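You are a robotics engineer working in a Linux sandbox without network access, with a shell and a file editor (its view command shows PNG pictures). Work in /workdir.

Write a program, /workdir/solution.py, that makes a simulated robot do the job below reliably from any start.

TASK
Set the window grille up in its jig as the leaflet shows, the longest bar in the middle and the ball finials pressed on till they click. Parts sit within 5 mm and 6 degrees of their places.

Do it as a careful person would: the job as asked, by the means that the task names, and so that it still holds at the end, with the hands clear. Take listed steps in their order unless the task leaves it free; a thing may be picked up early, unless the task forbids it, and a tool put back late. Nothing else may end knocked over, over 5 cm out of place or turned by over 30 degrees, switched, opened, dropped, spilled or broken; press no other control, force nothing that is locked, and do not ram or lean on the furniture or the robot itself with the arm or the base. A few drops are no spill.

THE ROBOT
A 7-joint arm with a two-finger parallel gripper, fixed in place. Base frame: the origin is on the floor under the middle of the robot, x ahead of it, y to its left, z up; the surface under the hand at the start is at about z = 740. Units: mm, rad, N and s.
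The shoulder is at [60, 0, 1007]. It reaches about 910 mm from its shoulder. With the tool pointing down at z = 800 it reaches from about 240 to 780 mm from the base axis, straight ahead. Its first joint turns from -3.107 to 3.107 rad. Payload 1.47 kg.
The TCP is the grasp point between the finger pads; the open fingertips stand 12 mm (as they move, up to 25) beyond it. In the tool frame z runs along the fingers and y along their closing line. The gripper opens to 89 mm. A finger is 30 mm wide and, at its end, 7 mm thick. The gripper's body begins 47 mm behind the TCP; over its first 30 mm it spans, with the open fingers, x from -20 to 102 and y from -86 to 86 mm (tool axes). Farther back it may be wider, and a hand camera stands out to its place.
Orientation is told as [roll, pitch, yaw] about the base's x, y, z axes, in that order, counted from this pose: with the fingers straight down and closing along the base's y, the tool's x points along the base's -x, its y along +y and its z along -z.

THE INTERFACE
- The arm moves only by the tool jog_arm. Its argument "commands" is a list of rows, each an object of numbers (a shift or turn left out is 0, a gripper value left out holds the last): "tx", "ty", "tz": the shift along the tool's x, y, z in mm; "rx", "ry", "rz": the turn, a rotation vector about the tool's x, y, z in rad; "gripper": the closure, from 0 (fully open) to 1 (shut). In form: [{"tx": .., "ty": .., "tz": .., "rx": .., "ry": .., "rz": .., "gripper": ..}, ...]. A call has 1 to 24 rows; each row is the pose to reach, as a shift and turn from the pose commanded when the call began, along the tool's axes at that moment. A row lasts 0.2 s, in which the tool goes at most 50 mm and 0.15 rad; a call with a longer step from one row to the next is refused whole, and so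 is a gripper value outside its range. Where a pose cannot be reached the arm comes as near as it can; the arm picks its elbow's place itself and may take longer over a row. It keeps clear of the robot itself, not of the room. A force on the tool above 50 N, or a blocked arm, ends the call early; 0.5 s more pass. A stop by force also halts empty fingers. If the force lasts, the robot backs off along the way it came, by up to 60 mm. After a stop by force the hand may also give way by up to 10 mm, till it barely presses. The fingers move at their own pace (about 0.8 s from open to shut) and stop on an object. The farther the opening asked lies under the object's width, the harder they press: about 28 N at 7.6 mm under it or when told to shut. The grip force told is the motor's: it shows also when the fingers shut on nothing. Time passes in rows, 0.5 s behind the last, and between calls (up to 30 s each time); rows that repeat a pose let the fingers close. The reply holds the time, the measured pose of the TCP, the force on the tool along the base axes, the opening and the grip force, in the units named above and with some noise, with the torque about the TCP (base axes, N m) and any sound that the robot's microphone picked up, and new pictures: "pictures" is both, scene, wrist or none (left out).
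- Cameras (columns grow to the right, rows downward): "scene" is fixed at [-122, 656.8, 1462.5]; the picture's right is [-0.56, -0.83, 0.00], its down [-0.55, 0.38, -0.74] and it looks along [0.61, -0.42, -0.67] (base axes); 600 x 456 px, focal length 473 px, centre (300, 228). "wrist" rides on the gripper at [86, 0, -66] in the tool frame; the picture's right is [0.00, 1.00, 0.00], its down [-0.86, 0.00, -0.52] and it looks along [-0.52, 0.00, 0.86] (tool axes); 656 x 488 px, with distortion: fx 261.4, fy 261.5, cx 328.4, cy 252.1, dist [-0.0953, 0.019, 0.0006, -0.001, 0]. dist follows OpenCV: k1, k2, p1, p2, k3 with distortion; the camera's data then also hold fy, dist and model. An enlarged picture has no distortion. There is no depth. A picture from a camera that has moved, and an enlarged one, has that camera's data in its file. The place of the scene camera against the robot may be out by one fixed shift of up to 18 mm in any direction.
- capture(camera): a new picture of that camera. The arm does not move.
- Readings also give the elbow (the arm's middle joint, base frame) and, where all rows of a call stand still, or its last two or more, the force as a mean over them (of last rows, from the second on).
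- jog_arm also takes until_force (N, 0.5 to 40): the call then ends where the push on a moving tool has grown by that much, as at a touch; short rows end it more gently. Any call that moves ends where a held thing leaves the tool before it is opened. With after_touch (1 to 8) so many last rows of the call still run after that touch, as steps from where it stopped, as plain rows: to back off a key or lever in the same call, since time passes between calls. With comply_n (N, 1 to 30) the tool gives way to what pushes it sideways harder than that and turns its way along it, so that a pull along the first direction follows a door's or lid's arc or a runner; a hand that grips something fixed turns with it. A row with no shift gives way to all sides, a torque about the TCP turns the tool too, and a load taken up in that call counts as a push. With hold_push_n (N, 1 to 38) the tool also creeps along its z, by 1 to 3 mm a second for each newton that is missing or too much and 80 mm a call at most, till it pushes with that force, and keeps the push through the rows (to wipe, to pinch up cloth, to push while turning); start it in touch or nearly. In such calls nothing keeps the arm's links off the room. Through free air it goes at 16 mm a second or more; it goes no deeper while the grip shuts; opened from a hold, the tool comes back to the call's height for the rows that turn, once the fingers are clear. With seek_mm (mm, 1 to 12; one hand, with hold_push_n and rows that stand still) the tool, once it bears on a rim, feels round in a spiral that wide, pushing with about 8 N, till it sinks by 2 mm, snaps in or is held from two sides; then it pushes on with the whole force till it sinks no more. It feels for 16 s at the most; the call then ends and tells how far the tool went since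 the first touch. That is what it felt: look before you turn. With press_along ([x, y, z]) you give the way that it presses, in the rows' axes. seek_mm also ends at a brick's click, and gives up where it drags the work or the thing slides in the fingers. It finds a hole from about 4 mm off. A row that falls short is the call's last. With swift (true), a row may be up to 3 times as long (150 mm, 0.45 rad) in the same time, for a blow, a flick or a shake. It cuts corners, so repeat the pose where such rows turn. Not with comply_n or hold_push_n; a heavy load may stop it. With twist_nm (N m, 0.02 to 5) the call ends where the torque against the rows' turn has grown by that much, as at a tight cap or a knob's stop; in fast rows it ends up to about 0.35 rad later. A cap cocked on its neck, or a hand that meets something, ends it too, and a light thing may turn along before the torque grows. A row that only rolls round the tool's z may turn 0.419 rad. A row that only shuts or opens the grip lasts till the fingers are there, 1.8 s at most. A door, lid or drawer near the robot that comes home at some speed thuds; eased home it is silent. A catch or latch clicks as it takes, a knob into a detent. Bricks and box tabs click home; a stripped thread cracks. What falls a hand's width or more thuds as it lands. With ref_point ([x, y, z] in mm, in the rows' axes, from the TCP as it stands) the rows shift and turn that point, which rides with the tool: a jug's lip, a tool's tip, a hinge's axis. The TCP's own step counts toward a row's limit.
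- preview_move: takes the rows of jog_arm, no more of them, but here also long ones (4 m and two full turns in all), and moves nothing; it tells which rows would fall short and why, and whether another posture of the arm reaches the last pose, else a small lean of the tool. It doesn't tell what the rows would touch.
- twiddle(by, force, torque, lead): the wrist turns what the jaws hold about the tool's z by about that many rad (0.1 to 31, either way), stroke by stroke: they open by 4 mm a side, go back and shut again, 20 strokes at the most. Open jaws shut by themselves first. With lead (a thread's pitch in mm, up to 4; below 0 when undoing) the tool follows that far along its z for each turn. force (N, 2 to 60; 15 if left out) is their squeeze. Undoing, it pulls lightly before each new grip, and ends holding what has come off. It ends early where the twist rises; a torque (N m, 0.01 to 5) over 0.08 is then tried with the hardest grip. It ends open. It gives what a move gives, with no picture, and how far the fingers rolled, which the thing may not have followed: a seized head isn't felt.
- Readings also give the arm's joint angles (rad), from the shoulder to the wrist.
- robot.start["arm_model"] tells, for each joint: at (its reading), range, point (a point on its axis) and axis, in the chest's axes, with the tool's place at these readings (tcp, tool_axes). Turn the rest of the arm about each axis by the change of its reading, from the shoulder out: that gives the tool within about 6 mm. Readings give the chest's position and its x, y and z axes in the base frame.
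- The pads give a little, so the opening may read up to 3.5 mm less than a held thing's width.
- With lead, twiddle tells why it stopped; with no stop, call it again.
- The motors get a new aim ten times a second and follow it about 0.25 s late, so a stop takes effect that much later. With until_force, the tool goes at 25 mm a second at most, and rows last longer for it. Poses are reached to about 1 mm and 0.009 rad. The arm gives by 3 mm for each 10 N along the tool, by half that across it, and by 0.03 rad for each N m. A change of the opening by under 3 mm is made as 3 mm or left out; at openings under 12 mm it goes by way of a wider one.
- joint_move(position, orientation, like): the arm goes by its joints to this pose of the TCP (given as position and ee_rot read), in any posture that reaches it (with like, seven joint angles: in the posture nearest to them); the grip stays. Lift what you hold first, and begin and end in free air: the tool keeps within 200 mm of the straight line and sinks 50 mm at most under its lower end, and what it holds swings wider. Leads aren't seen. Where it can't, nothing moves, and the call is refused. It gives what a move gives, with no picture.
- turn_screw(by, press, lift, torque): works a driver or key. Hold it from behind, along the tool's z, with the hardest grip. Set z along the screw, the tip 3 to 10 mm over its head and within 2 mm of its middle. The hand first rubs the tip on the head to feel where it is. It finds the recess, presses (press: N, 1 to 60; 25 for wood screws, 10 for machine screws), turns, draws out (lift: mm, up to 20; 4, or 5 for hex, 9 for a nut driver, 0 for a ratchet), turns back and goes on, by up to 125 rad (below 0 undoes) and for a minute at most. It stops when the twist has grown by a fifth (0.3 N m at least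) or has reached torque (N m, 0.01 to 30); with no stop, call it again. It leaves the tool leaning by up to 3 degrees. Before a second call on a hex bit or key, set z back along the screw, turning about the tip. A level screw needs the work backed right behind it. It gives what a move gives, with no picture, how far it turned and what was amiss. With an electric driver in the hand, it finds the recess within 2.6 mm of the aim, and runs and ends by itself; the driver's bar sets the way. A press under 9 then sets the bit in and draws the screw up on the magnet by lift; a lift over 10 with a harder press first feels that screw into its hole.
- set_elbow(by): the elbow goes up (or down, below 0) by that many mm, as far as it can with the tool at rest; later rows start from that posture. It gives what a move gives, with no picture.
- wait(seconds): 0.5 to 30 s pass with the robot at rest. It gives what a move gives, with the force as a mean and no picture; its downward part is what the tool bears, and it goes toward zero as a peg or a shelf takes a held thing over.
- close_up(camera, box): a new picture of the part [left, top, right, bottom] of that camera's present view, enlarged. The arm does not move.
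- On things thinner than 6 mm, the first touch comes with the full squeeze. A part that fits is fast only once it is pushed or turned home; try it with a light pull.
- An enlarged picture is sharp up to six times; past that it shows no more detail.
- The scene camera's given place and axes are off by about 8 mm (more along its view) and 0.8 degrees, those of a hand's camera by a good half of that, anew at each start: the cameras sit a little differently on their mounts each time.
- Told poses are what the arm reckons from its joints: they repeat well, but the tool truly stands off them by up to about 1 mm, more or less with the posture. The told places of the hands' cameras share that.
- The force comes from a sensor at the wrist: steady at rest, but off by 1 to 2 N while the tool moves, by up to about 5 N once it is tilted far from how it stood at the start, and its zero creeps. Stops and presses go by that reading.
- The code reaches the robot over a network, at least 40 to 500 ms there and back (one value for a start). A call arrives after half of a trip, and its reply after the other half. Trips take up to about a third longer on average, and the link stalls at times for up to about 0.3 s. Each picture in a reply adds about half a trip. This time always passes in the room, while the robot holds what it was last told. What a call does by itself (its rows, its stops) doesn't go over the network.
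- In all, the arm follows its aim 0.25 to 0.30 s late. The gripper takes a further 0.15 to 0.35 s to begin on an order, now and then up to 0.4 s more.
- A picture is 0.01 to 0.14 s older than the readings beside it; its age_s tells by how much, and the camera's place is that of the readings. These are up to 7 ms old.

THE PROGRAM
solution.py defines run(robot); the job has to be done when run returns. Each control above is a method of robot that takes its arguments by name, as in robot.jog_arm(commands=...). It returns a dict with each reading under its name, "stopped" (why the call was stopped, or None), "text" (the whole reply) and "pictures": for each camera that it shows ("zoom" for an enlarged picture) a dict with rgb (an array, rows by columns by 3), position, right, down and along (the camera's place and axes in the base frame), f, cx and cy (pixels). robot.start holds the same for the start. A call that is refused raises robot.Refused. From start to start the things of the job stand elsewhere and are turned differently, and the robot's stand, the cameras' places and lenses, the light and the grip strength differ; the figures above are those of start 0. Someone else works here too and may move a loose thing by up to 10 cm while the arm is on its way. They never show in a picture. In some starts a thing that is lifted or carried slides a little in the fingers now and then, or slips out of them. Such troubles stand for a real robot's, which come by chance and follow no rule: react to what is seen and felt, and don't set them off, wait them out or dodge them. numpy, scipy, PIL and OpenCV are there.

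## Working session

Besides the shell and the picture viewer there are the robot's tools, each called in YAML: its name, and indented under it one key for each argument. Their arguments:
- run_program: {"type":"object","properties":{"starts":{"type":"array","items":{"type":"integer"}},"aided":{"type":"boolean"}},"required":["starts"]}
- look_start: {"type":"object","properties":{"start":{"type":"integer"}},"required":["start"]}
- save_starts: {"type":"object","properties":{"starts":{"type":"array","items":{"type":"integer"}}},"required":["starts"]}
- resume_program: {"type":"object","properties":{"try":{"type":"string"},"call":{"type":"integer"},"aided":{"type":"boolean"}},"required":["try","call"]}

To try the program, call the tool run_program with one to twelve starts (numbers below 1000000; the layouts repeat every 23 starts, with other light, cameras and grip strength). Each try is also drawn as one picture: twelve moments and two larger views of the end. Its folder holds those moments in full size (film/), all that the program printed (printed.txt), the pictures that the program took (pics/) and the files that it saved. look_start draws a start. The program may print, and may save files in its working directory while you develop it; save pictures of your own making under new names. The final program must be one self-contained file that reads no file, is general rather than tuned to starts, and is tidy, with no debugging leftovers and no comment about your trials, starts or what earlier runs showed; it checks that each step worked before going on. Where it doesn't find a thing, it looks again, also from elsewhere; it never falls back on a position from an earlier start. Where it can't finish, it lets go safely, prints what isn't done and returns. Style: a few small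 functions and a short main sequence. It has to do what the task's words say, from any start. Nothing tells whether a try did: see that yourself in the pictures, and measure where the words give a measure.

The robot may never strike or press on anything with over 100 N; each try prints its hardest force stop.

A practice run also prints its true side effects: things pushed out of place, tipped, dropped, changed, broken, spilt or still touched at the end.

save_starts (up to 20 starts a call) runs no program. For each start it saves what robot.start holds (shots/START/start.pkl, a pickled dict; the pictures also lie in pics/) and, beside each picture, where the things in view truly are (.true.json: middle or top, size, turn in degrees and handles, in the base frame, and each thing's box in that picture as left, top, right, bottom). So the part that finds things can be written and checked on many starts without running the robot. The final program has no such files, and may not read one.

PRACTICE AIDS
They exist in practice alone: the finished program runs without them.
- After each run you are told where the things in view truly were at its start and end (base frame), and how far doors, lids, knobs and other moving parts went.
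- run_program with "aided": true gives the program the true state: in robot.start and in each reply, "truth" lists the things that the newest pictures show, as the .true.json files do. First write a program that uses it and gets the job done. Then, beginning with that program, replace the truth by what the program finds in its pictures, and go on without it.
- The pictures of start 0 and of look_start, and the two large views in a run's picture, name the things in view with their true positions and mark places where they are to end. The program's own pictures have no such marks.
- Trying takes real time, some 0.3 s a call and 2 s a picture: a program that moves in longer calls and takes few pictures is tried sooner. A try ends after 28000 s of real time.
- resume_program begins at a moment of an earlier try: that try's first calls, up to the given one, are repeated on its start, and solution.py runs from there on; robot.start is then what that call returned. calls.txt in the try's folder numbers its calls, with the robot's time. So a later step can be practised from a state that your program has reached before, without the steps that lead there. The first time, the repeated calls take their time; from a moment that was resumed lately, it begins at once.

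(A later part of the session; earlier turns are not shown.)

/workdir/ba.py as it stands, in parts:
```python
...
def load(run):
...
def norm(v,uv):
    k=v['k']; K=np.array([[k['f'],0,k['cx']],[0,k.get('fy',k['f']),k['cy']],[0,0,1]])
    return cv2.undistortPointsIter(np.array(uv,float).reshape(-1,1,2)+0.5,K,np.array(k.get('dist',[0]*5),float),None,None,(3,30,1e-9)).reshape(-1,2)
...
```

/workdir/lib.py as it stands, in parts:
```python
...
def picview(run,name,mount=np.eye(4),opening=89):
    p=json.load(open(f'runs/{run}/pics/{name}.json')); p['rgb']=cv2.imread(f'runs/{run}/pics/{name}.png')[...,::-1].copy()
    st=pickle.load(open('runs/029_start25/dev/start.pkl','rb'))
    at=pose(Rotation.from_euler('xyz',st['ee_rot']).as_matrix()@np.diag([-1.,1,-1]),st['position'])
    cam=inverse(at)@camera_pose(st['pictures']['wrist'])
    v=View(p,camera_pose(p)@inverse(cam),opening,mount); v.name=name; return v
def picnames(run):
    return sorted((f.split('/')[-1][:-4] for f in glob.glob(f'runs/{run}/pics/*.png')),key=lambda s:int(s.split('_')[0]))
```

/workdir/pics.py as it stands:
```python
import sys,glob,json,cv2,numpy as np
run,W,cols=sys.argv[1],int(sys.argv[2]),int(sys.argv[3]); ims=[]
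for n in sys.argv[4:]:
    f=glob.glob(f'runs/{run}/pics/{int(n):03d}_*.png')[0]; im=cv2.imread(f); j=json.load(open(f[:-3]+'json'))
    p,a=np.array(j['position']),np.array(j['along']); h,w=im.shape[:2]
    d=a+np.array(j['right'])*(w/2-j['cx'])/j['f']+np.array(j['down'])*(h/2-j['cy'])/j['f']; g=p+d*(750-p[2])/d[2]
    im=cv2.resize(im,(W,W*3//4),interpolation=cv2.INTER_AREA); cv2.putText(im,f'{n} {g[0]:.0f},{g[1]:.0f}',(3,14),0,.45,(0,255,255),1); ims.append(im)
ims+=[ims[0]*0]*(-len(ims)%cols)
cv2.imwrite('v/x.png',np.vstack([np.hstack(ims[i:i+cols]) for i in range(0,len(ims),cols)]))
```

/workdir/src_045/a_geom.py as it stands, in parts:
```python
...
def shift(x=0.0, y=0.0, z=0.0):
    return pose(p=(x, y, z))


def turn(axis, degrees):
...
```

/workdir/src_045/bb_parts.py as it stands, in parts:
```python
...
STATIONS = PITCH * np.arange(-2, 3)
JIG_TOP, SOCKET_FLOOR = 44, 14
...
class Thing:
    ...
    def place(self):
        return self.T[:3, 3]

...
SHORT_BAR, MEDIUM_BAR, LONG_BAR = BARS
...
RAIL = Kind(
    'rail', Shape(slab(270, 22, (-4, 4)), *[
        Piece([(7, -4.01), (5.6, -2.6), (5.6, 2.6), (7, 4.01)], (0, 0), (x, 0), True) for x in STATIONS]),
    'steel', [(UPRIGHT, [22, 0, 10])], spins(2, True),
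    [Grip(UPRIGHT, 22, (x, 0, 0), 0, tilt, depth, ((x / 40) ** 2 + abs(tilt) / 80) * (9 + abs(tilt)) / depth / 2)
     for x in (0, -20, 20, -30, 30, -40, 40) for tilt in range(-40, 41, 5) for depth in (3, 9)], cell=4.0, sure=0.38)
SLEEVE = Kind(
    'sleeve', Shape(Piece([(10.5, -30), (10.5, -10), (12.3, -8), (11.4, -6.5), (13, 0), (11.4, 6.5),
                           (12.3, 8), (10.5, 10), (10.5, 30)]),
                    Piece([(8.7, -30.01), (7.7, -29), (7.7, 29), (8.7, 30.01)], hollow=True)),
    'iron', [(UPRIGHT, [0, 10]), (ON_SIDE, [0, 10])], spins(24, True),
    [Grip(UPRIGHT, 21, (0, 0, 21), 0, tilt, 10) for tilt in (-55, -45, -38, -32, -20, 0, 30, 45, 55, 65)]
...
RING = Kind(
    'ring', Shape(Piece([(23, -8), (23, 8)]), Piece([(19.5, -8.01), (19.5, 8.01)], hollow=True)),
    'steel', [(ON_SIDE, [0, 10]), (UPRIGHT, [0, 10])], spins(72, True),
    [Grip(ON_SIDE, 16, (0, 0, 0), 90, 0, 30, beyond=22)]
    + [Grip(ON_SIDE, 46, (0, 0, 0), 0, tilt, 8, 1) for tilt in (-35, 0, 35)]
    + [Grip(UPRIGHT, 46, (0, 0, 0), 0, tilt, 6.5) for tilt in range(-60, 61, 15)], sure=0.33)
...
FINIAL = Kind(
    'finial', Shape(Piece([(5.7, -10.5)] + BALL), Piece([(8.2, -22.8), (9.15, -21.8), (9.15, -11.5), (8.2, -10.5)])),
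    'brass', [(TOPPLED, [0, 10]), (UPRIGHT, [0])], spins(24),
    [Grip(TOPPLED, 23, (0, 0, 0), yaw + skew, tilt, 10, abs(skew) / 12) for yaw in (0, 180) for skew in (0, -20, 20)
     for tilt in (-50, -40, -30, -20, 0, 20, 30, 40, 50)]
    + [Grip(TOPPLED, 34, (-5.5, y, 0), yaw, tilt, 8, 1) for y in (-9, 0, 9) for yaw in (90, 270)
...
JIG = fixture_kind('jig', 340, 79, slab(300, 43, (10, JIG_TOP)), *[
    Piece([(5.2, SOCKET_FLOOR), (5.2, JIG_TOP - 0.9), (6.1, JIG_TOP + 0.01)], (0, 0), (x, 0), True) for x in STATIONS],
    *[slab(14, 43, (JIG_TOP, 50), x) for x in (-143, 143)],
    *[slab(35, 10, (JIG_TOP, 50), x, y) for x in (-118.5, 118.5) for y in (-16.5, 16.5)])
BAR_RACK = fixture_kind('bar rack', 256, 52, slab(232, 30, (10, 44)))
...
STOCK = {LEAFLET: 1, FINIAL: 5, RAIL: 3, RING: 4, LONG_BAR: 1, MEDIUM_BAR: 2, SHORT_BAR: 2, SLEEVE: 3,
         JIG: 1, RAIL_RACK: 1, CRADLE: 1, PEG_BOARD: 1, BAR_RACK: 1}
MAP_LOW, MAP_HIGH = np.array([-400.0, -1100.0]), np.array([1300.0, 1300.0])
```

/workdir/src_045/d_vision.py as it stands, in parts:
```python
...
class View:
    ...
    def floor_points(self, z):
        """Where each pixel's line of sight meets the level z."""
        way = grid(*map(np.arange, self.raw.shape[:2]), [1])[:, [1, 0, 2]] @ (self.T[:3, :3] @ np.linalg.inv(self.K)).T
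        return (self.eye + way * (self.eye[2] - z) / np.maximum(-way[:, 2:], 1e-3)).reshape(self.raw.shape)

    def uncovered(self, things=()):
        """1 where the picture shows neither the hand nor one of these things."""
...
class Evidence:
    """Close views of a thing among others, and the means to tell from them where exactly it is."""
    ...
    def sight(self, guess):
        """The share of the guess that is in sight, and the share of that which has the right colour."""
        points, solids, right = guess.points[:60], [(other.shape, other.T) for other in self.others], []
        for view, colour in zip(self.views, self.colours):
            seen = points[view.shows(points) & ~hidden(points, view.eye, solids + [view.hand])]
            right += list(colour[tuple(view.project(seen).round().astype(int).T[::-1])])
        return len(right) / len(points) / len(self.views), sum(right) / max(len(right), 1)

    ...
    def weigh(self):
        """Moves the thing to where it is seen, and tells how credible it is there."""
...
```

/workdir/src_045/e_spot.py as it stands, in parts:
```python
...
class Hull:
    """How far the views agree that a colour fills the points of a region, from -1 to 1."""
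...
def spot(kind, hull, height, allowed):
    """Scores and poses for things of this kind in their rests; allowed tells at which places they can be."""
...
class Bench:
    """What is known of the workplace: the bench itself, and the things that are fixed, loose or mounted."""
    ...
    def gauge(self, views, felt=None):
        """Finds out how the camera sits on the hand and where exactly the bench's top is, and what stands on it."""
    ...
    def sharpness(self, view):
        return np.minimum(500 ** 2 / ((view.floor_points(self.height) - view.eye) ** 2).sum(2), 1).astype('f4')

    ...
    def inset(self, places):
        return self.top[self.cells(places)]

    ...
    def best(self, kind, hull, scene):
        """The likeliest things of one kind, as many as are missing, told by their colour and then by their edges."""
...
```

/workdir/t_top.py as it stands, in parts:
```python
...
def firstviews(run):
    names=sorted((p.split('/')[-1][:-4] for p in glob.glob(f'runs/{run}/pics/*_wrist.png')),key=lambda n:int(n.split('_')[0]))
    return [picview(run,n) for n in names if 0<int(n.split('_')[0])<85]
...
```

```bash
cd /workdir && export OMP_NUM_THREADS=1 && python pics.py 046_start107 400 4 1129 1138 1163 1170 1178 1199 1233 1284 1537 1553 1628 1635 && sed -n 1125,1135p runs/046_start107/calls.txt | cut -c1-200; cat src/d_vision.py | sed -n '225,304p'; sed -n 1,56p src/bb_parts.py; grep -n "RING" src/bb_parts.py
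```

```text
1125 2012.5 s jog_arm
1126 2013.6 s wait
1127 2013.8 s close_up
1128 2015.8 s joint_move
1129 2017.6 s joint_move
1130 2019.3 s jog_arm
1131 2020.5 s wait
1132 2020.7 s close_up
1133 2028.3 s jog_arm
1134 2030.2 s joint_move
1135 2031.9 s joint_move
    return match


def lookalikes(thing):
    """The thing's pose and those that are easily taken for it."""
    T, ball, middle = thing.T, shift(*thing.place), shift(*thing.middle)
    if thing.kind is FINIAL:
        standing, lying = (T, ball @ TOPPLED) if T[2, 2] > 0.8 else (ball, T)
        pivots = [(ball, yaw) for yaw in range(0, 360, 30)] + [(middle, yaw) for yaw in range(90, 271, 30)]
        return [standing] + [pivot @ turn('z', yaw) @ inverse(pivot) @ lying for pivot, yaw in pivots]
    if thing.kind in BARS:
        ends = [T] + [T @ shift(z=thing.shape.low[2] - slide) @ turn('x', 180) for slide in (0, 11) if thing.fallen]
        return [end @ turn('z', yaw) for end in ends for yaw in range(0, 90, 15)]
    if not thing.kind.grips:
        return [T @ shift(x=x) for x in range(-24, 25, 8)] + [T @ shift(y=y) for y in (-10, 10)]
    return [T]


class Evidence:
    """Close views of a thing among others, and the means to tell from them where exactly it is."""

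    def __init__(self, thing, views, bench):
        self.thing, self.views, self.others, self.floor = thing, views, bench.around(thing), bench.height
        self.colours = [view.likeness(thing.kind.colour, bench.wood) > 0 for view in views]

    def sight(self, guess):
        """The share of the guess that is in sight, and the share of that which has the right colour."""
        points, solids, right = guess.points[:60], [(other.shape, other.T) for other in self.others], []
        for view, colour in zip(self.views, self.colours):
            seen = points[view.shows(points) & ~hidden(points, view.eye, solids + [view.hand])]
            right += list(colour[tuple(view.project(seen).round().astype(int).T[::-1])])
        return len(right) / len(points) / len(self.views), sum(right) / max(len(right), 1)

    def credit(self, guess, match):
        """The match, lessened as far as the part would be unseen, off colour, afloat, or in the bench or a fixture."""
        if not guess.kind.grips:
            return match
        points, (seen, right) = guess.points, self.sight(guess)
        near = [(other, apply(inverse(other.T), points)) for other in self.others
                if np.linalg.norm(other.middle - guess.middle) < (other.shape.size + guess.shape.size) / 2 + 5]
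        inside = [other.shape.holds(spots + 2 * UP) for other, spots in near if not other.kind.grips]
        gaps = [other.shape.tree.query(spots, distance_upper_bound=5)[0].min() for other, spots in near]
        sunk = 0 if guess.socketed else np.any(inside + [points[:, 2] < self.floor - 3.5], 0).mean()
        afloat = min(gaps + [guess.foot[2] - self.floor]) > 5
        return match * min(seen / 0.5, 1) * min(right / 0.35, 1) - sunk - 0.15 * afloat

    def choose(self, shifts, turns):
        """Fits the thing from each of the poses that look like its own, keeps the best and returns its match."""
        guesses = [Thing(self.thing.kind, T) for T in lookalikes(self.thing)]
        matches = [fit(guess, self.views, self.others, shifts, turns) for guess in guesses]
        best = np.argmax([self.credit(guess, match) for guess, match in zip(guesses, matches)])
        self.thing.T = guesses[best].T
        return matches[best]

    def search(self):
        """Tries poses at random round that of a part which may lie askew, and keeps one that matches clearly better."""
        luck, thing, shape = np.random.default_rng(0), self.thing, self.thing.shape
        centre, extent = shift(*(shape.low + shape.high) / 2), shape.high - shape.low
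        play = np.minimum(20 / np.linalg.norm(extent * (1 - np.eye(3)), axis=1), 0.35)

        def refit(guess, scale):
            return fit(guess, self.views, self.others, (scale,) * 3, np.degrees(play) * scale / 6, guess.T @ centre)

        best = self.credit(guess := Thing(thing.kind, thing.T), refit(guess, 1)) + 0.04
        for wild in (1.6, 0.8, 0.4) * 7:
            jolt = pose(matrix(luck.normal(0, wild * play)), luck.normal(0, 0.75 * wild * np.sqrt(extent)))
            refit(guess := Thing(thing.kind, thing.T @ centre @ jolt @ inverse(centre)), 3)
            if (value := self.credit(guess, refit(guess, 1))) > best:
                best, thing.T = value, guess.T

    def weigh(self):
        """Moves the thing to where it is seen, and tells how credible it is there."""
        thing, yaw = self.thing, min(12, 500 / self.thing.shape.size)
        rise, lean = (3, yaw / 4) if thing.kind.grips else (0.1, 0.02)
        self.choose((3, 3, rise), (lean, lean, yaw))
        if thing.kind.grips and not thing.socketed:
            self.search()
        match = self.choose((1, 1, rise / 3), (lean, lean, yaw / 2))
        singly = [fit(Thing(thing.kind, thing.T), [view], self.others, (0.8,) * 3, (0.1,) * 3) for view in self.views]
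        return self.credit(thing, max(match, np.mean(singly)))


# ---------------------------------------------------------------- the parts and the workplace

PITCH, SLACK = 58, 9
STATIONS = PITCH * np.arange(-2, 3)
JIG_TOP, SOCKET_FLOOR = 44, 14
UPRIGHT, ON_SIDE, TOPPLED = np.eye(4), turn('y', 90), turn('y', 84)


class Kind:
    """A sort of thing: its shape, the colour it is told by, and its rests as (attitude, heights of the support).

    It is looked for in steps of cell mm, and believed in once its edges match better than sure.
    """

    def __init__(self, name, shape, colour, rests, spins=(), grips=(), cell=3.0, sure=0.3):
        self.name, self.shape, self.colour, self.cell, self.sure = name, shape, colour, cell, sure
        self.spins = np.array(spins)
        self.grips = [grip for grip in grips if not shape.holds(apply(inverse(grip.held), grip.body)).any()]
        self.rests = [shift(z=height - apply(attitude, shape.skin)[:, 2].min()) @ attitude
                      for attitude, heights in rests for height in heights]


class Thing:
    def __init__(self, kind, T):
        self.kind, self.shape, self.T, self.examined = kind, kind.shape, T, False

    @property
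    def place(self):
        return self.T[:3, 3]

    @property
    def middle(self):
        return apply(self.T, (self.shape.low + self.shape.high) / 2)

    @property
    def points(self):
        return apply(self.T, self.shape.sample)

    @property
    def socketed(self):
        """Whether this is a bar that stands in a socket."""
        return self.kind in BARS and self.T[2, 2] > 0.997

    @property
    def fallen(self):
        return self.kind in BARS and not self.socketed

    @property
    def foot(self):
        return np.r_[self.middle[:2], self.points[:, 2].min()]


def spins(count, reversible=False):
    """The turns that leave a part looking the same."""
126:RING = Kind(
154:STOCK = {LEAFLET: 1, FINIAL: 5, RAIL: 3, RING: 4, LONG_BAR: 1, MEDIUM_BAR: 2, SHORT_BAR: 2, SLEEVE: 3,
```

View /workdir/v/x.png

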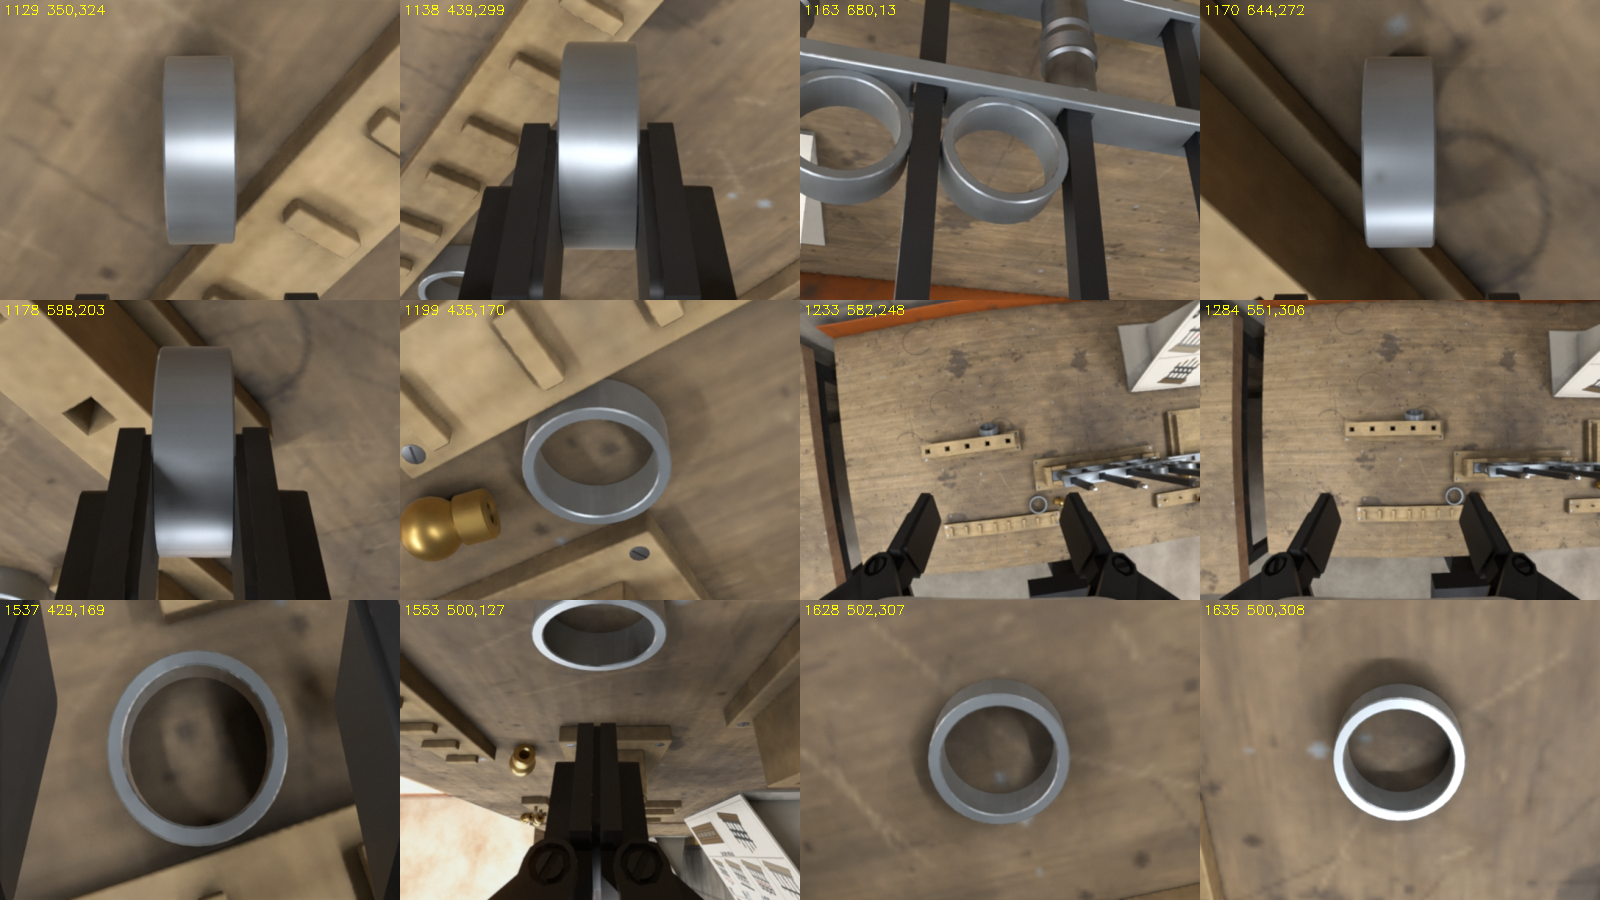

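```bash
cd /workdir && export OMP_NUM_THREADS=1 && cat t_top.py | head -30; grep -n "def picview" -A16 lib.py; sed -n 17,106p src/d_vision.py; sed -n 104,156p src/bb_parts.py; python - <<'EOF'
import glob,json,numpy as np,os
fs=sorted(glob.glob('runs/046_start107/pics/*_zoom.json'),key=lambda f:int(os.path.basename(f).split('_')[0]))
s=[]
for f in fs:
    n=int(os.path.basename(f).split('_')[0])
    if n<2100: continue
    j=json.load(open(f)); p,a=np.array(j['position']),np.array(j['along'])
    d=a+np.array(j['right'])*(328-j['cx'])/j['f']+np.array(j['down'])*(244-j['cy'])/j['f']; g=p+d*(760-p[2])/d[2]
    s.append(f"{n}:{g[0]:.0f},{g[1]:.0f}")
print(' '.join(s))
EOF
```

```text
from lib import *
def firstviews(run):
    names=sorted((p.split('/')[-1][:-4] for p in glob.glob(f'runs/{run}/pics/*_wrist.png')),key=lambda n:int(n.split('_')[0]))
    return [picview(run,n) for n in names if 0<int(n.split('_')[0])<85]
if __name__=='__main__':
    ims=[]
    for s in range(83,91):
        V=firstviews(f'043_start{s}'); b=Bench(V[:4],740.); t4=b.top.copy(); b.find_top(V); print(s,len(V),b.wood)
        w=[v.uncovered()*b.sharpness(v) for v in V]
        hull=Hull(V,w,'wood',b.wood,MAP_LOW,MAP_HIGH,5.0); lv=hull.level(740.)
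        im=np.dstack([np.clip(128+127*lv,0,255)]*3).astype('u1')
        for t,c in ((t4,(0,0,255)),(b.top,(255,0,0))): cv2.drawContours(im,cv2.findContours((t>0).astype('u1'),0,1)[0],-1,c,1)
        ims.append(im)
    tile(ims,4,'v/x.png')
76:def picview(run,name,mount=np.eye(4),opening=89):
77-    p=json.load(open(f'runs/{run}/pics/{name}.json')); p['rgb']=cv2.imread(f'runs/{run}/pics/{name}.png')[...,::-1].copy()
78-    st=pickle.load(open('runs/029_start25/dev/start.pkl','rb'))
79-    at=pose(Rotation.from_euler('xyz',st['ee_rot']).as_matrix()@np.diag([-1.,1,-1]),st['position'])
80-    cam=inverse(at)@camera_pose(st['pictures']['wrist'])
81-    v=View(p,camera_pose(p)@inverse(cam),opening,mount); v.name=name; return v
82-def picnames(run):
83-    return sorted((f.split('/')[-1][:-4] for f in glob.glob(f'runs/{run}/pics/*.png')),key=lambda s:int(s.split('_')[0]))
class View:
    """A picture of the wrist camera, rid of its distortion; mount is the camera's true pose against the told one."""

    def __init__(self, picture, tool, opening, mount=np.eye(4)):
        self.f, self.K, self.raw = picture['f'], lens(picture), picture['rgb']
        if 'dist' in picture:
            self.K[:2, 2] *= 1.08
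            maps = cv2.initUndistortRectifyMap(lens(picture), np.array(picture['dist']), None, self.K,
                                               [int(1.08 * side) for side in self.raw.shape[1::-1]], cv2.CV_32FC1)
            self.raw = cv2.remap(self.raw, *maps, cv2.INTER_CUBIC, borderMode=cv2.BORDER_REPLICATE)
        self.told = camera_pose(picture)
        self.hand, self.T = (gripper(round(opening), False), tool), self.told @ mount

    @property
    def rgb(self):
        return cv2.GaussianBlur(self.raw.astype('f4'), (0, 0), 0.7)

    @property
    def eye(self):
        return self.T[:3, 3]

    @property
    def tint(self):
        """Each pixel's warmth and yellowness."""
        return np.log(self.rgb + 4) @ np.array([[1, 0, -1], [-0.6, 1, -0.4]], 'f4').T

    def carried(self, tool):
        """The same picture as if the hand had taken it at this pose."""
        view = copy.copy(self)
        view.hand, view.T = (self.hand[0], tool), tool @ inverse(self.hand[1]) @ self.T
        return view

    def project(self, points):
        seen = apply(inverse(self.T), points) @ self.K.T
        return np.clip(seen[..., :2] / np.maximum(seen[..., 2:], 1e-3), -2e4, 2e4).astype('f4')

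    def shows(self, points, border=4):
        pixels = self.project(points)
        return ((pixels > border) & (pixels < np.array(self.raw.shape[1::-1]) - border)).all(-1)

    def remoteness(self, thing):
        """The distance to the thing, made greater as far as it is out of sight."""
        points = thing.points[:40]
        seen = self.shows(points) & ~hidden(points, self.eye, [self.hand])
        return np.linalg.norm(points - self.eye, axis=1).mean() / (seen.mean() + 0.01)

    def onto(self, image, low, high, cell, z):
        """The image as it falls on a rectangle at the level z; rows run along x and columns along y."""
        plane = np.array([[0, cell, low[0]], [cell, 0, low[1]], [0, 0, z], [0, 0, 1]])
        size = [int((b - a) / cell) for a, b in zip(low, high)][::-1]
        return cv2.warpPerspective(image, self.K @ inverse(self.T)[:3] @ plane, size,
                                   flags=cv2.INTER_LINEAR | cv2.WARP_INVERSE_MAP)

    def floor_points(self, z):
        """Where each pixel's line of sight meets the level z."""
        way = grid(*map(np.arange, self.raw.shape[:2]), [1])[:, [1, 0, 2]] @ (self.T[:3, :3] @ np.linalg.inv(self.K)).T
        return (self.eye + way * (self.eye[2] - z) / np.maximum(-way[:, 2:], 1e-3)).reshape(self.raw.shape)

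    def uncovered(self, things=()):
        """1 where the picture shows neither the hand nor one of these things."""
        mask = np.ones(self.raw.shape[:2], 'f4')
        for shape, T in [self.hand] + [(thing.shape, thing.T) for thing in things]:
            for skin in shape.skins:
                points = apply(T, skin[::1 + len(skin) // 2000])
                pixels = self.project(points[(points - self.eye) @ self.T[:3, 2] > 15])
                if len(pixels):
                    cv2.fillConvexPoly(mask, cv2.convexHull(pixels.round().astype('i4')), 0)
        return cv2.erode(mask, np.ones((3, 3)))

    def likeness(self, colour, wood):
        """From -1 to 1, how much each pixel has that colour; wood is the tint of the bench."""
        warm, yellow = (self.tint - wood).astype('f4').transpose(2, 0, 1)
        grey = self.rgb.mean(2) + 4
        woody = np.minimum(0.14 - np.abs(warm - 0.02), 0.002 * (grey - 30)) / 0.04
        steel = (-warm - 0.15) / 0.08
        if colour == 'iron':
            small = cv2.resize(grey.clip(1, 255).astype('u1'), None, fx=260 / self.f, fy=260 / self.f)
            around = cv2.resize(cv2.medianBlur(small, 91), grey.T.shape)
            value = np.maximum(steel, (np.log(around / grey) - 0.33) / 0.15)
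        elif colour == 'paper':
            white = np.minimum((-warm - 0.1) / 0.05, (grey / np.median(np.r_[grey[woody > 0], 99]) - 1.15) / 0.1)
            value = cv2.morphologyEx(white, cv2.MORPH_CLOSE, np.ones((25, 25)))
        elif colour == 'pale':
            pale, bare = yellow + 0.01 * np.log(grey), (woody > 0) * self.uncovered()
            around = cv2.blur(pale * bare, (121, 121)) / (cv2.blur(bare, (121, 121)) + 1e-6)
            value = cv2.GaussianBlur((pale - around) * bare, (0, 0), 1.2) / 0.025
        else:
            value = {'wood': woody, 'steel': steel, 'brass': (warm + 8 * yellow - 0.52) / 0.2}[colour]
        return np.clip(value, -1, 1).astype('f4')



def fixture_kind(name, length, width, *pieces):
    return Kind(name, Shape(slab(length, width, (0, 10)), *pieces), 'pale', [(UPRIGHT, [0])], cell=6.0, sure=0.25)


BARS = bar_kind('short bar', 181), bar_kind('medium bar', 206), bar_kind('long bar', 231)
SHORT_BAR, MEDIUM_BAR, LONG_BAR = BARS
TENON = Kind('tenon', bar_shape(15.2), 'steel', [])
RAIL = Kind(
    'rail', Shape(slab(270, 22, (-4, 4)), *[
        Piece([(7, -4.01), (5.6, -2.6), (5.6, 2.6), (7, 4.01)], (0, 0), (x, 0), True) for x in STATIONS]),
    'steel', [(UPRIGHT, [22, 0, 10])], spins(2, True),
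    [Grip(UPRIGHT, 22, (x, 0, 0), 0, tilt, depth, ((x / 40) ** 2 + abs(tilt) / 80) * (9 + abs(tilt)) / depth / 2)
     for x in (0, -20, 20, -30, 30, -40, 40) for tilt in range(-40, 41, 5) for depth in (3, 9)], cell=4.0, sure=0.38)
SLEEVE = Kind(
    'sleeve', Shape(Piece([(10.5, -30), (10.5, -10), (12.3, -8), (11.4, -6.5), (13, 0), (11.4, 6.5),
                           (12.3, 8), (10.5, 10), (10.5, 30)]),
                    Piece([(8.7, -30.01), (7.7, -29), (7.7, 29), (8.7, 30.01)], hollow=True)),
    'iron', [(UPRIGHT, [0, 10]), (ON_SIDE, [0, 10])], spins(24, True),
    [Grip(UPRIGHT, 21, (0, 0, 21), 0, tilt, 10) for tilt in (-55, -45, -38, -32, -20, 0, 30, 45, 55, 65)]
    + [Grip(ON_SIDE, 21, (x, 0, 0), 0, tilt, 9) for x in (-22, 22) for tilt in range(-50, 51, 10)])
RING = Kind(
    'ring', Shape(Piece([(23, -8), (23, 8)]), Piece([(19.5, -8.01), (19.5, 8.01)], hollow=True)),
    'steel', [(ON_SIDE, [0, 10]), (UPRIGHT, [0, 10])], spins(72, True),
    [Grip(ON_SIDE, 16, (0, 0, 0), 90, 0, 30, beyond=22)]
    + [Grip(ON_SIDE, 46, (0, 0, 0), 0, tilt, 8, 1) for tilt in (-35, 0, 35)]
    + [Grip(UPRIGHT, 46, (0, 0, 0), 0, tilt, 6.5) for tilt in range(-60, 61, 15)], sure=0.33)
BALL = [(11.3 * np.cos(a), 11.3 * np.sin(a)) for a in np.radians(range(-40, 91, 5))]
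FINIAL = Kind(
    'finial', Shape(Piece([(5.7, -10.5)] + BALL), Piece([(8.2, -22.8), (9.15, -21.8), (9.15, -11.5), (8.2, -10.5)])),
    'brass', [(TOPPLED, [0, 10]), (UPRIGHT, [0])], spins(24),
    [Grip(TOPPLED, 23, (0, 0, 0), yaw + skew, tilt, 10, abs(skew) / 12) for yaw in (0, 180) for skew in (0, -20, 20)
     for tilt in (-50, -40, -30, -20, 0, 20, 30, 40, 50)]
    + [Grip(TOPPLED, 34, (-5.5, y, 0), yaw, tilt, 8, 1) for y in (-9, 0, 9) for yaw in (90, 270)
       for tilt in (-35, 0, 35, 55)]
    + [Grip(UPRIGHT, 23, (0, 0, 0), 0, tilt, 12, 4) for tilt in (-40, -20, 0, 20)])

JIG = fixture_kind('jig', 340, 79, slab(300, 43, (10, JIG_TOP)), *[
    Piece([(5.2, SOCKET_FLOOR), (5.2, JIG_TOP - 0.9), (6.1, JIG_TOP + 0.01)], (0, 0), (x, 0), True) for x in STATIONS],
    *[slab(14, 43, (JIG_TOP, 50), x) for x in (-143, 143)],
    *[slab(35, 10, (JIG_TOP, 50), x, y) for x in (-118.5, 118.5) for y in (-16.5, 16.5)])
BAR_RACK = fixture_kind('bar rack', 256, 52, slab(232, 30, (10, 44)))
RAIL_RACK = fixture_kind('rail rack', 200, 160, *[slab(11, 140, (10, 22), x) for x in (-81, 81)])
CRADLE = fixture_kind('ring cradle', 310, 40, *[slab(6, 24, (10, 15), 76.7 * k + x) for k in np.arange(-1.5, 2)
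                                                for x in (-20, 20)])
PEG_BOARD = fixture_kind('peg board', 240, 40, *[Piece([(2.5, 10), (2.5, 17)], at=(48 * k, 0)) for k in range(-2, 3)])
LEAFLET = Kind('leaflet', Shape(slab(4, 420, (0, 297)), step=2.0), 'paper', [(turn('y', 33), [2])], cell=12.0)
GRILLE = Kind('grille', Shape(slab(270, 26, (JIG_TOP, 245))), 'iron', [])

STOCK = {LEAFLET: 1, FINIAL: 5, RAIL: 3, RING: 4, LONG_BAR: 1, MEDIUM_BAR: 2, SHORT_BAR: 2, SLEEVE: 3,
         JIG: 1, RAIL_RACK: 1, CRADLE: 1, PEG_BOARD: 1, BAR_RACK: 1}
MAP_LOW, MAP_HIGH = np.array([-400.0, -1100.0]), np.array([1300.0, 1300.0])
2324:499,310 2332:503,303 2341:415,587 2344:418,550 2357:424,520 2364:419,526 2584:416,518 2592:372,518 2600:518,-215 2603:519,-219 2618:595,76 2837:586,16 2843:537,131 2846:666,125 2853:656,4 2859:557,168 2865:585,17 2871:538,132 2878:431,114 2884:432,105 2890:580,19 2896:519,139 2904:511,31 2913:430,115 2919:431,104 2925:581,25 2931:520,145 2940:511,32 2953:586,17 2959:538,131 2962:667,126 2969:657,3 2975:557,168 2981:585,17 2987:538,131 2994:430,115 3000:432,105 3006:452,-271 3013:448,-275 3019:376,-307 3025:379,-304 3032:440,-338 3039:435,-341 3045:332,-420 3051:327,-422 3057:501,-288 3064:500,-335 3071:579,18 3077:517,139 3085:510,30 3094:430,114 3100:431,105 3106:582,25 3112:520,144 3120:511,41 3133:586,18 3139:538,131 3142:667,127 3149:657,4 3155:558,169 3161:586,16 3167:537,131 3174:430,114 3180:432,105 3186:573,28 3192:516,141 3200:510,7 3210:430,114 3216:432,105 3222:452,-271 3229:448,-275 3235:377,-307 3241:379,-304 3248:439,-337 3255:435,-341 3261:332,-419 3267:327,-422 3273:501,-288 3279:499,-335 3286:580,16 3292:533,131 3300:513,-7 3309:430,114 3315:432,104 3320:579,14 3326:531,131 3334:513,-7 3344:431,114 3350:432,104 3356:579,12 3362:530,130 3370:513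,-18 3379:430,114 3385:432,104 3391:453,-271 3398:448,-275 3404:377,-307 3410:378,-304 3417:440,-338 3424:435,-340 3430:333,-419 3436:328,-422 3442:501,-289 3448:499,-335 3455:579,14 3461:531,130 3469:514,5 3478:430,114 3485:432,104 3491:578,14 3497:531,130 3503:514,153 3519:586,17 3525:538,131 3528:666,125 3535:656,3 3541:558,168 3547:586,17 3553:538,130 3560:430,114 3566:432,104 3571:580,14 3577:531,131 3585:515,12 3594:430,114 3600:432,104 3606:452,-271 3613:448,-275 3619:376,-307 3625:379,-305 3632:440,-338 3640:435,-340 3646:333,-420 3652:327,-422 3658:500,-288 3664:500,-334 3671:579,15 3677:530,131 3685:514,-13 3694:430,114 3700:432,104 3706:578,14 3712:530,129 3720:513,-12 3729:430,114 3735:432,104 3741:577,14 3747:530,128 3752:515,138 3768:585,18 3774:538,132 3777:667,126 3784:657,4 3790:558,167 3796:586,16 3803:538,130 3810:430,114 3816:432,104 3822:452,-271 3829:448,-275 3835:377,-307 3841:379,-305 3848:439,-337 3855:435,-341 3861:333,-419 3867:328,-422 3873:501,-287 3879:500,-335 3886:580,15 3892:531,132 3900:515,2 3909:430,114 3915:432,104 3921:577,18 3927:530,131 3935:515,16 3948:585,16 3954:538,131 3957:666,126 3965:656,2 3971:558,168 3977:585,16 3983:537,131 3990:430,114 3996:432,104 4319:585,17 4325:538,131 4328:668,126 4335:657,3 4341:557,168 4347:587,17 4353:537,131 4360:430,114 4366:432,104 4372:453,-271 4379:448,-275 4385:377,-308 4391:379,-305 4398:439,-337 4405:435,-341 4411:332,-419 4417:327,-422 4423:500,-288 4430:500,-335 4437:579,15 4443:531,131
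```

```bash
cd /workdir && export OMP_NUM_THREADS=1 && python pics.py 046_start107 400 4 2618 2837 2843 2846 2890 2896 2904 3085 3300 3497 3503 3752 && cat > t107.py <<'EOF'
from t_top import *
import time
run='046_start107'; t=time.time()
V=firstviews(run); b=Bench(V[:4],740.); b.gauge(V,740.)
print(time.time()-t,b.height)
for x in b.things: print(x.kind.name,x.place.round())
pickle.dump((b.mount,b.wood,b.top,[(x.kind.name,x.T) for x in b.things]),open('b107.pkl','wb'))
EOF
head -8 lib.py; python t107.py
```

```text
import pickle,time,sys,glob
for f in ('a_geom','b_shapes','bb_parts','c_arm','d_vision','e_spot','f_plan','g_work','h_main'):
    try: src=open(f'/workdir/src/{f}.py').read()
    except FileNotFoundError: continue
    exec(compile(src,f,'exec'))
np.set_printoptions(suppress=True,precision=2,linewidth=170)
def draw(view,things,others=(),S=1,crop=None):
    im=cv2.resize(np.clip(view.rgb,0,255).astype('u1'),None,fx=S,fy=S,interpolation=cv2.INTER_CUBIC)
22.95133352279663 740.0
leaflet [ 701. -339.  746.]
jig [509.  -1. 740.]
rail rack [ 554. -331.  740.]
ring cradle [389. 269. 741.]
peg board [ 389. -291.  740.]
bar rack [605. 311. 741.]
finial [435. 103. 751.]
finial [ 450. -267.  751.]
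finial [ 371. -311.  762.]
finial [ 443. -339.  751.]
finial [ 324. -427.  750.]
rail [ 554. -331.  766.]
rail [ 499. -331.  766.]
rail [ 619. -334.  765.]
ring [434. 169. 748.]
ring [343. 334. 764.]
ring [459. 448. 764.]
ring [651. 281. 763.]
long bar [605. 420. 985.]
medium bar [605. 372. 960.]
medium bar [605. 324. 960.]
short bar [604. 228. 934.]
short bar [605. 276. 935.]
sleeve [538. 529. 769.]
sleeve [335. 269. 769.]
sleeve [566. 139. 771.]
```

View /workdir/v/x.png

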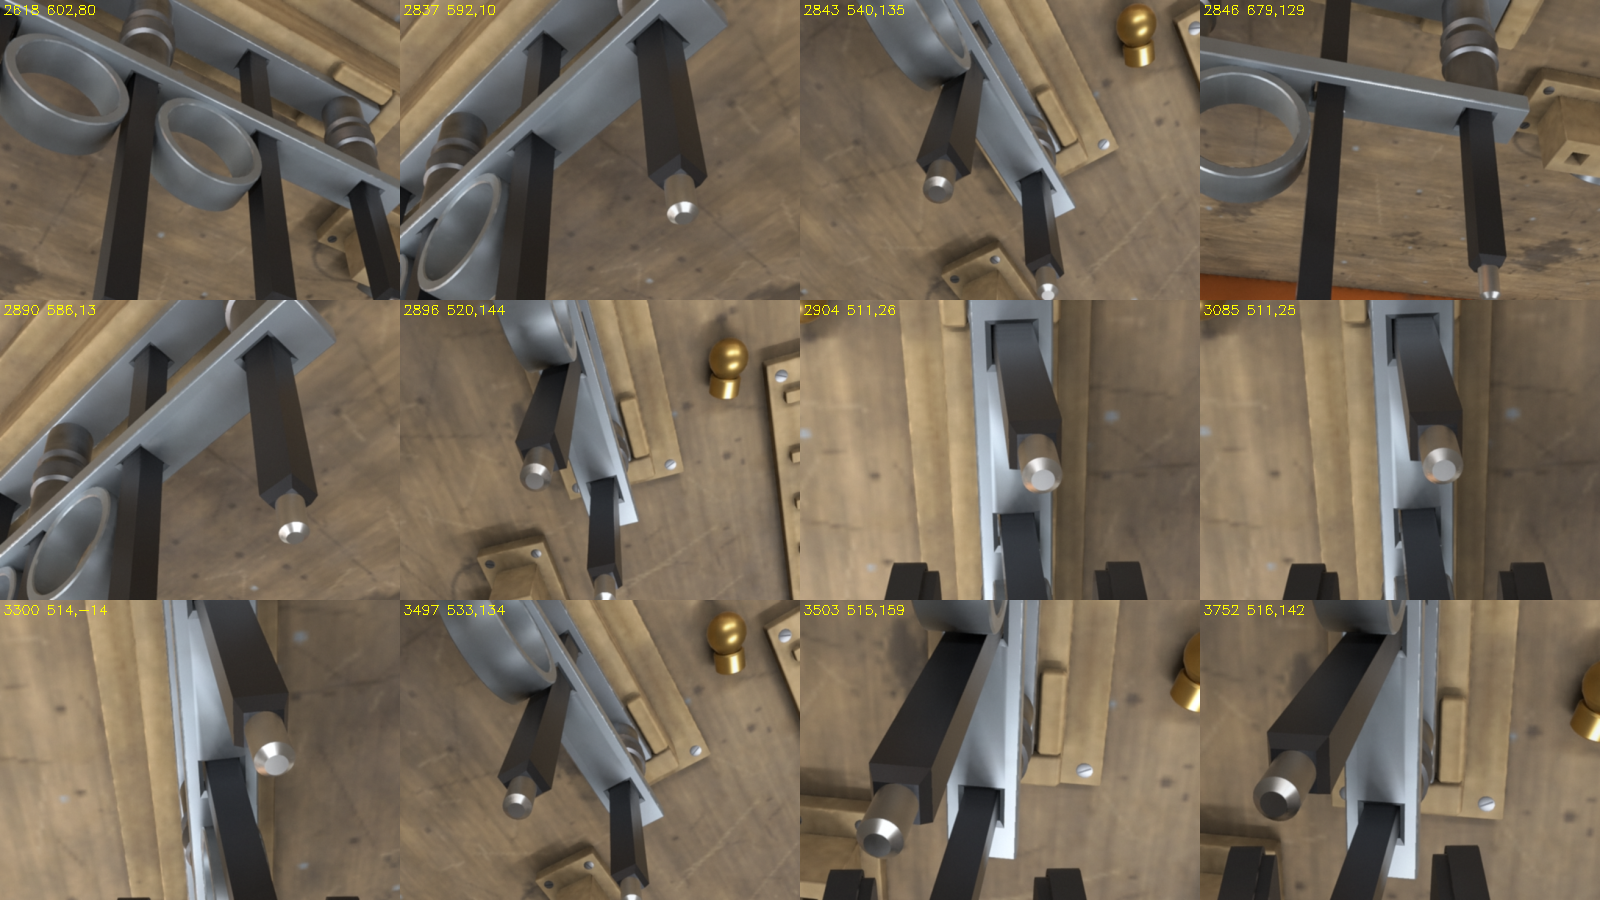

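```bash
cd /workdir && export OMP_NUM_THREADS=1 && cat > t107.py <<'EOF'
from t_top import *
run='046_start107'
KINDS={k.name:k for k in STOCK}
def bench107(rings=3):
    mount,wood,top,things=pickle.load(open('b107.pkl','rb'))
    b=Bench.__new__(Bench); b.mount,b.wood,b.top,b.height=mount,wood,top,740.; b.mistakes=[]
    T=[Thing(KINDS[n],T) for n,T in things]
    b.fixtures=[t for t in T if not t.kind.grips]
    for t in b.fixtures:
        if t.kind is BAR_RACK: t.T[:3,3]=605,325,740
    b.loose=[t for t in T if t.kind is FINIAL or (t.kind is RAIL and t.place[0]<510)]
    J=shift(510,0,740)@turn('z',90)
    b.mounted=[Thing(RAIL,J@shift(z=48)),Thing(RAIL,J@shift(z=116))]
    for k,kind in enumerate((SHORT_BAR,MEDIUM_BAR,LONG_BAR,MEDIUM_BAR,SHORT_BAR)): b.mounted.append(Thing(kind,J@shift(STATIONS[k],0,SOCKET_FLOOR-kind.shape.low[2])))
    b.mounted+=[Thing(SLEEVE,J@shift(STATIONS[k],0,82)) for k in (0,2,4)]
    seats=[J@shift(x,0,143)@turn('x',90) for x in STATIONS[:4]+29]
    b.mounted+=[Thing(RING,T) for T in seats[:rings]]
    return b,seats
def surveys():
    ns=[n for n in picnames(run) if 'wrist' in n and int(n.split('_')[0])>2618]; out=[]
    for n in ns:
        j=json.load(open(f'runs/{run}/pics/{n}.json')); high=j['position'][2]>1200
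        if high and (not out or not last): out.append([])
        out[-1].append(n); last=high
    return out
if __name__=='__main__':
    S=surveys(); print([len(s) for s in S])
    for s in S[:5]:
        b,seats=bench107(); V=[picview(run,n,b.mount) for n in s]
        cells=np.argwhere(b.top); low,high=MAP_LOW+5*cells.min(0),MAP_LOW+5*cells.max(0)
        for tall in (0,1):
            known=[t for t in b.things if t.kind.colour!='pale' or (tall and t.kind in (JIG,BAR_RACK))]
            w=(v.uncovered(known)*b.sharpness(v)*(b.inset(v.floor_points(740.))>5) for v in V)
            hull=Hull(V,w,'steel',b.wood,low,high,3.)
            f=sorted(spot(RING,hull,740.,b.possible),key=lambda e:-e[0])
            near=[e for e in f if np.linalg.norm(e[1][:2,3]-[641,272])<40][:1]; far=[e for e in f if np.linalg.norm(e[1][:2,3]-[641,272])>60][:1]
            print(s[0],tall,[(round(float(e[0]),2),e[1][:3,3].round(),e[1][:3,2].round(1)) for e in near],'|',[(round(float(e[0]),2),e[1][:3,3].round()) for e in far],[t.place.round() for t in b.best(RING,hull,None)])
    b,seats=bench107()
    for pair in ((2837,2843),(2865,2871),(2953,2959)):
        t=Thing(RING,seats[3]); b.loose.append(t); ev=Evidence(t,[picview(run,f'{n}_zoom',b.mount) for n in pair],b); print(pair,ev.weigh(),t.place,t.T[:3,2],ev.sight(t)); b.loose.remove(t)
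EOF
time python t107.py; sed -n 140,226p src/d_vision.py; grep -n "scene" src/*.py
```

```text
[14, 14, 15, 14, 14, 14, 14, 14, 14, 15]
2624_wrist 0 [] | [(0.18, array([ 275., -713.,  763.]))] []
2624_wrist 1 [(0.34, array([635., 271., 763.]), array([-1. ,  0.2,  0. ]))] | [(0.18, array([ 275., -713.,  763.]))] [array([629., 271., 767.])]
2675_wrist 0 [] | [(0.17, array([ 275., -713.,  763.]))] []
2675_wrist 1 [(0.36, array([635., 271., 763.]), array([-1. ,  0.2,  0. ]))] | [(0.17, array([ 275., -713.,  763.]))] [array([629., 270., 766.])]
2726_wrist 0 [] | [(0.15, array([ 272., -713.,  763.]))] []
2726_wrist 1 [(0.38, array([635., 271., 763.]), array([-1. ,  0.2,  0. ]))] | [(0.15, array([ 272., -713.,  763.]))] [array([629., 271., 766.])]
2781_wrist 0 [] | [(0.18, array([ 275., -713.,  763.]))] []
2781_wrist 1 [(0.38, array([635., 271., 763.]), array([-1. ,  0.2,  0. ]))] | [(0.18, array([ 275., -713.,  763.]))] [array([629., 271., 766.])]
4002_wrist 0 [] | [(0.17, array([ 275., -713.,  763.]))] []
4002_wrist 1 [(0.34, array([635., 271., 763.]), array([-1. ,  0.2,  0. ]))] | [(0.17, array([ 275., -713.,  763.]))] [array([629., 271., 767.])]
(2837, 2843) 0.3650985015743692 [503.9   87.49 882.71] [0.99 0.   0.14] (0.9666666666666667, np.float64(0.8362068965517241))
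(2865, 2871) 0.36401612109076664 [503.84  87.79 882.73] [ 0.99 -0.    0.14] (0.95, np.float64(0.8245614035087719))
(2953, 2959) 0.4080779845179876 [504.48  92.05 872.5 ] [0.88 0.01 0.47] (0.7583333333333333, np.float64(0.9340659340659341))
def hidden(points, eye, solids):
    """Which of the points cannot be seen from the eye for one of the solids, given as (shape, pose)."""
    covered, shares = np.zeros(len(points), bool), np.linspace(0.02, 0.99, 30) ** 1.5
    for shape, T in solids:
        start, way = apply(inverse(T), points), unit(eye - points) @ T[:3, :3] + 1e-9
        walls = (np.array([[shape.low], [shape.high]]) - start) / way
        near, far = walls.min(0).max(1).clip(1.2), walls.max(0).min(1).clip(None, np.linalg.norm(eye - points, axis=1))
        hit = (near < far) & ~covered
        if hit.any():
            steps = near[hit, None] + np.outer((far - near)[hit], shares)
            covered[hit] = shape.holds(start[hit, None] + way[hit, None] * steps[..., None]).any(1)
    return covered


def outline(thing, view, others, count=900):
    """Points on the edges of the thing that the view shows, and the directions across these edges."""
    rims, curves = (np.c_[apply(thing.T, e[:, :3]), e[:, 3:] @ thing.T[:3, :3].T] for e in thing.shape.edges)
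    rims[:, 3:] = np.cross(rims[:, 3:], unit(rims[:, :3] - view.eye))
    grazed = np.abs((unit(curves[:, :3] - view.eye) * curves[:, 3:]).sum(1)) < 0.044
    edges = np.r_[rims[np.linalg.norm(rims[:, 3:], axis=1) > 0.15], curves[grazed]]
    edges = edges[view.shows(edges[:, :3])]
    points, across = np.hsplit(edges[::1 + len(edges) // count], 2)
    solids = [view.hand] + [(other.shape, other.T) for other in [thing, *others]]
    seen = ~hidden(points + 0.08 * across, view.eye, solids)
    return points[seen], unit(across[seen])


def edge_profiles(view, points, across, reach):
    """The edges in the picture up to reach mm to either side of each point: their offsets and their clearness."""
    pixel = np.linalg.norm(points - view.eye, axis=1, keepdims=True) / view.f
    step = np.maximum(0.6 * pixel, reach / 24)
    along = np.cross(across, unit(points - view.eye)) * np.maximum(1.2 * pixel, 0.35)
    line, rgb = points[:, None] + (step * np.arange(-26, 27))[..., None] * across[:, None], view.rgb
    colours = sum(cv2.remap(rgb, view.project(line + k * along[:, None]), None, cv2.INTER_LINEAR,
                            borderMode=cv2.BORDER_REPLICATE) for k in (-1, 0, 1)) / 3
    slope = np.linalg.norm((colours[:, 2:] - colours[:, :-2]) @ CONTRAST, axis=2)
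    left, mid, right = slope[:, :-2], slope[:, 1:-1], slope[:, 2:]
    peak = (mid > left) & (mid >= right)
    offsets = np.arange(-24, 25) + peak * 0.5 * (right - left) / np.maximum(2 * mid - left - right, 1e-6)
    return offsets * step, peak * mid ** 2 / (mid ** 2 + (2 + 3 * np.median(slope)) ** 2), pixel


def align(thing, views, others, spread, frame, moved, reach, search):
    """One linear step of a fit: the shift and turn in the frame that lay the edges on the pictures', and the match."""
    rows = []
    for view in views:
        points, across = outline(thing, view, others, 1200 // len(views))
        if len(points) > 15:
            levers = np.c_[across @ frame[:3, :3], np.cross(points - frame[:3, 3], across) @ frame[:3, :3]]
            rows.append((levers, *edge_profiles(view, points, across, reach)))
    if not rows:
        return np.zeros(6), 0.0
    J, offsets, clear, pixel = (np.concatenate(column) for column in zip(*rows))
    x, blur, scaled = np.zeros(6), np.hypot(reach / 7, pixel), J * spread
    telling = (scaled @ np.linalg.inv(scaled.T @ scaled + 0.003 * len(J) * np.eye(6)) * scaled).sum(1)
    say = 0.5 * telling / telling.sum() + 0.5 / len(J)
    if search:
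        tries = np.random.default_rng(0).normal(size=(3000, 6)) * spread * np.linspace(0, 1.3, 3000)[:, None]
        bins = np.linspace(-reach, reach, 33)
        votes = np.array([(clear * np.exp(-0.5 * ((offsets - b) / blur) ** 2)).max(1) for b in bins])
        votes[[0, -1]] = votes.mean()
        cells = np.clip(tries @ J.T / reach * 16 + 16.5, 0, 32).astype(int)
        x = tries[np.argmax(votes[cells, np.arange(len(J))] @ say - 0.004 * ((tries / spread) ** 2).sum(1))]
    for width in np.geomspace(reach / 5, 0.2, 10):
        weights = clear * np.exp(-0.5 * ((offsets - (J @ x)[:, None]) / np.hypot(width, 0.7 * pixel)) ** 2)
        total = weights.sum(1) + 1e-9
        trust = total / (total + 0.25) * 40 / len(J) / (0.15 + 0.3 * pixel[:, 0]) ** 2
        x = np.linalg.solve(J.T * trust @ J + np.diag(spread ** -2),
                            J.T * trust @ ((weights * offsets).sum(1) / total) - moved / spread ** 2)
    return x, weights.max(1) @ say


def fit(thing, views, others, shifts, turns, frame=None):
    """Moves the thing to where the views show it, by about these shifts (mm) and turns (degrees) in the frame.

    Returns how well its edges then match, from 0 to 1.
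    """
    frame = shift(*thing.middle) if frame is None else frame
    spread, moved = np.r_[shifts, np.radians(turns)] + 1e-6, np.zeros(6)
    lever = np.linalg.norm(thing.points - frame[:3, 3], axis=1).max()
    wide = np.clip(2.2 * max(max(shifts), spread[3:].max() * lever), 2.5, 30)
    for reach, search in ((wide, True), (max(wide / 3, 2), wide > 9), (1.5, False)):
        x, match = align(thing, views, others, spread, frame, moved, reach, search)
        thing.T = frame @ pose(matrix(x[3:]), x[:3]) @ inverse(frame) @ thing.T
        frame, moved = frame @ shift(*x[:3]), moved + x
    return match

src/c_arm.py:80:    aim is the pose last commanded, at the pose last measured, and scene the place where the fingers were last at work.
src/c_arm.py:84:        self.robot, self.kin, self.clicks, self.scene = robot, Kinematics(robot.start), 0, None
src/c_arm.py:92:        self.text, self.scene = reply['text'], self.at[:3, 3] if self.opening < 80 else self.scene
src/e_spot.py:206:    def find(self, views, scene=None):
src/e_spot.py:207:        """Looks in the views for all that is missing; round the scene of a mishap parts may lie at any slant."""
src/e_spot.py:216:                (self.loose if kind.grips else self.fixtures).extend(self.best(kind, hull, scene))
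src/e_spot.py:229:    def best(self, kind, hull, scene):
src/e_spot.py:234:        if scene is not None and kind.grips:
src/e_spot.py:236:                np.linalg.norm(places - scene[:2], axis=1) < 150 + kind.shape.size))
src/g_work.py:67:            return bench.find(views, self.arm.scene)
src/g_work.py:90:        self.arm.scene = None
src/g_work.py:425:        for thing in self.bench.loose * (self.arm.scene is not None):
src/g_work.py:426:            if np.linalg.norm((thing.place - self.arm.scene)[:2]) < radius and not self.examine(thing):
src/g_work.py:483:        if self.bench.missing(seat.kind) and np.linalg.norm((self.arm.scene - seat.T[:3, 3])[:2]) < 80:
real	0m27.892s
user	0m28.118s
sys	0m1.180s
```

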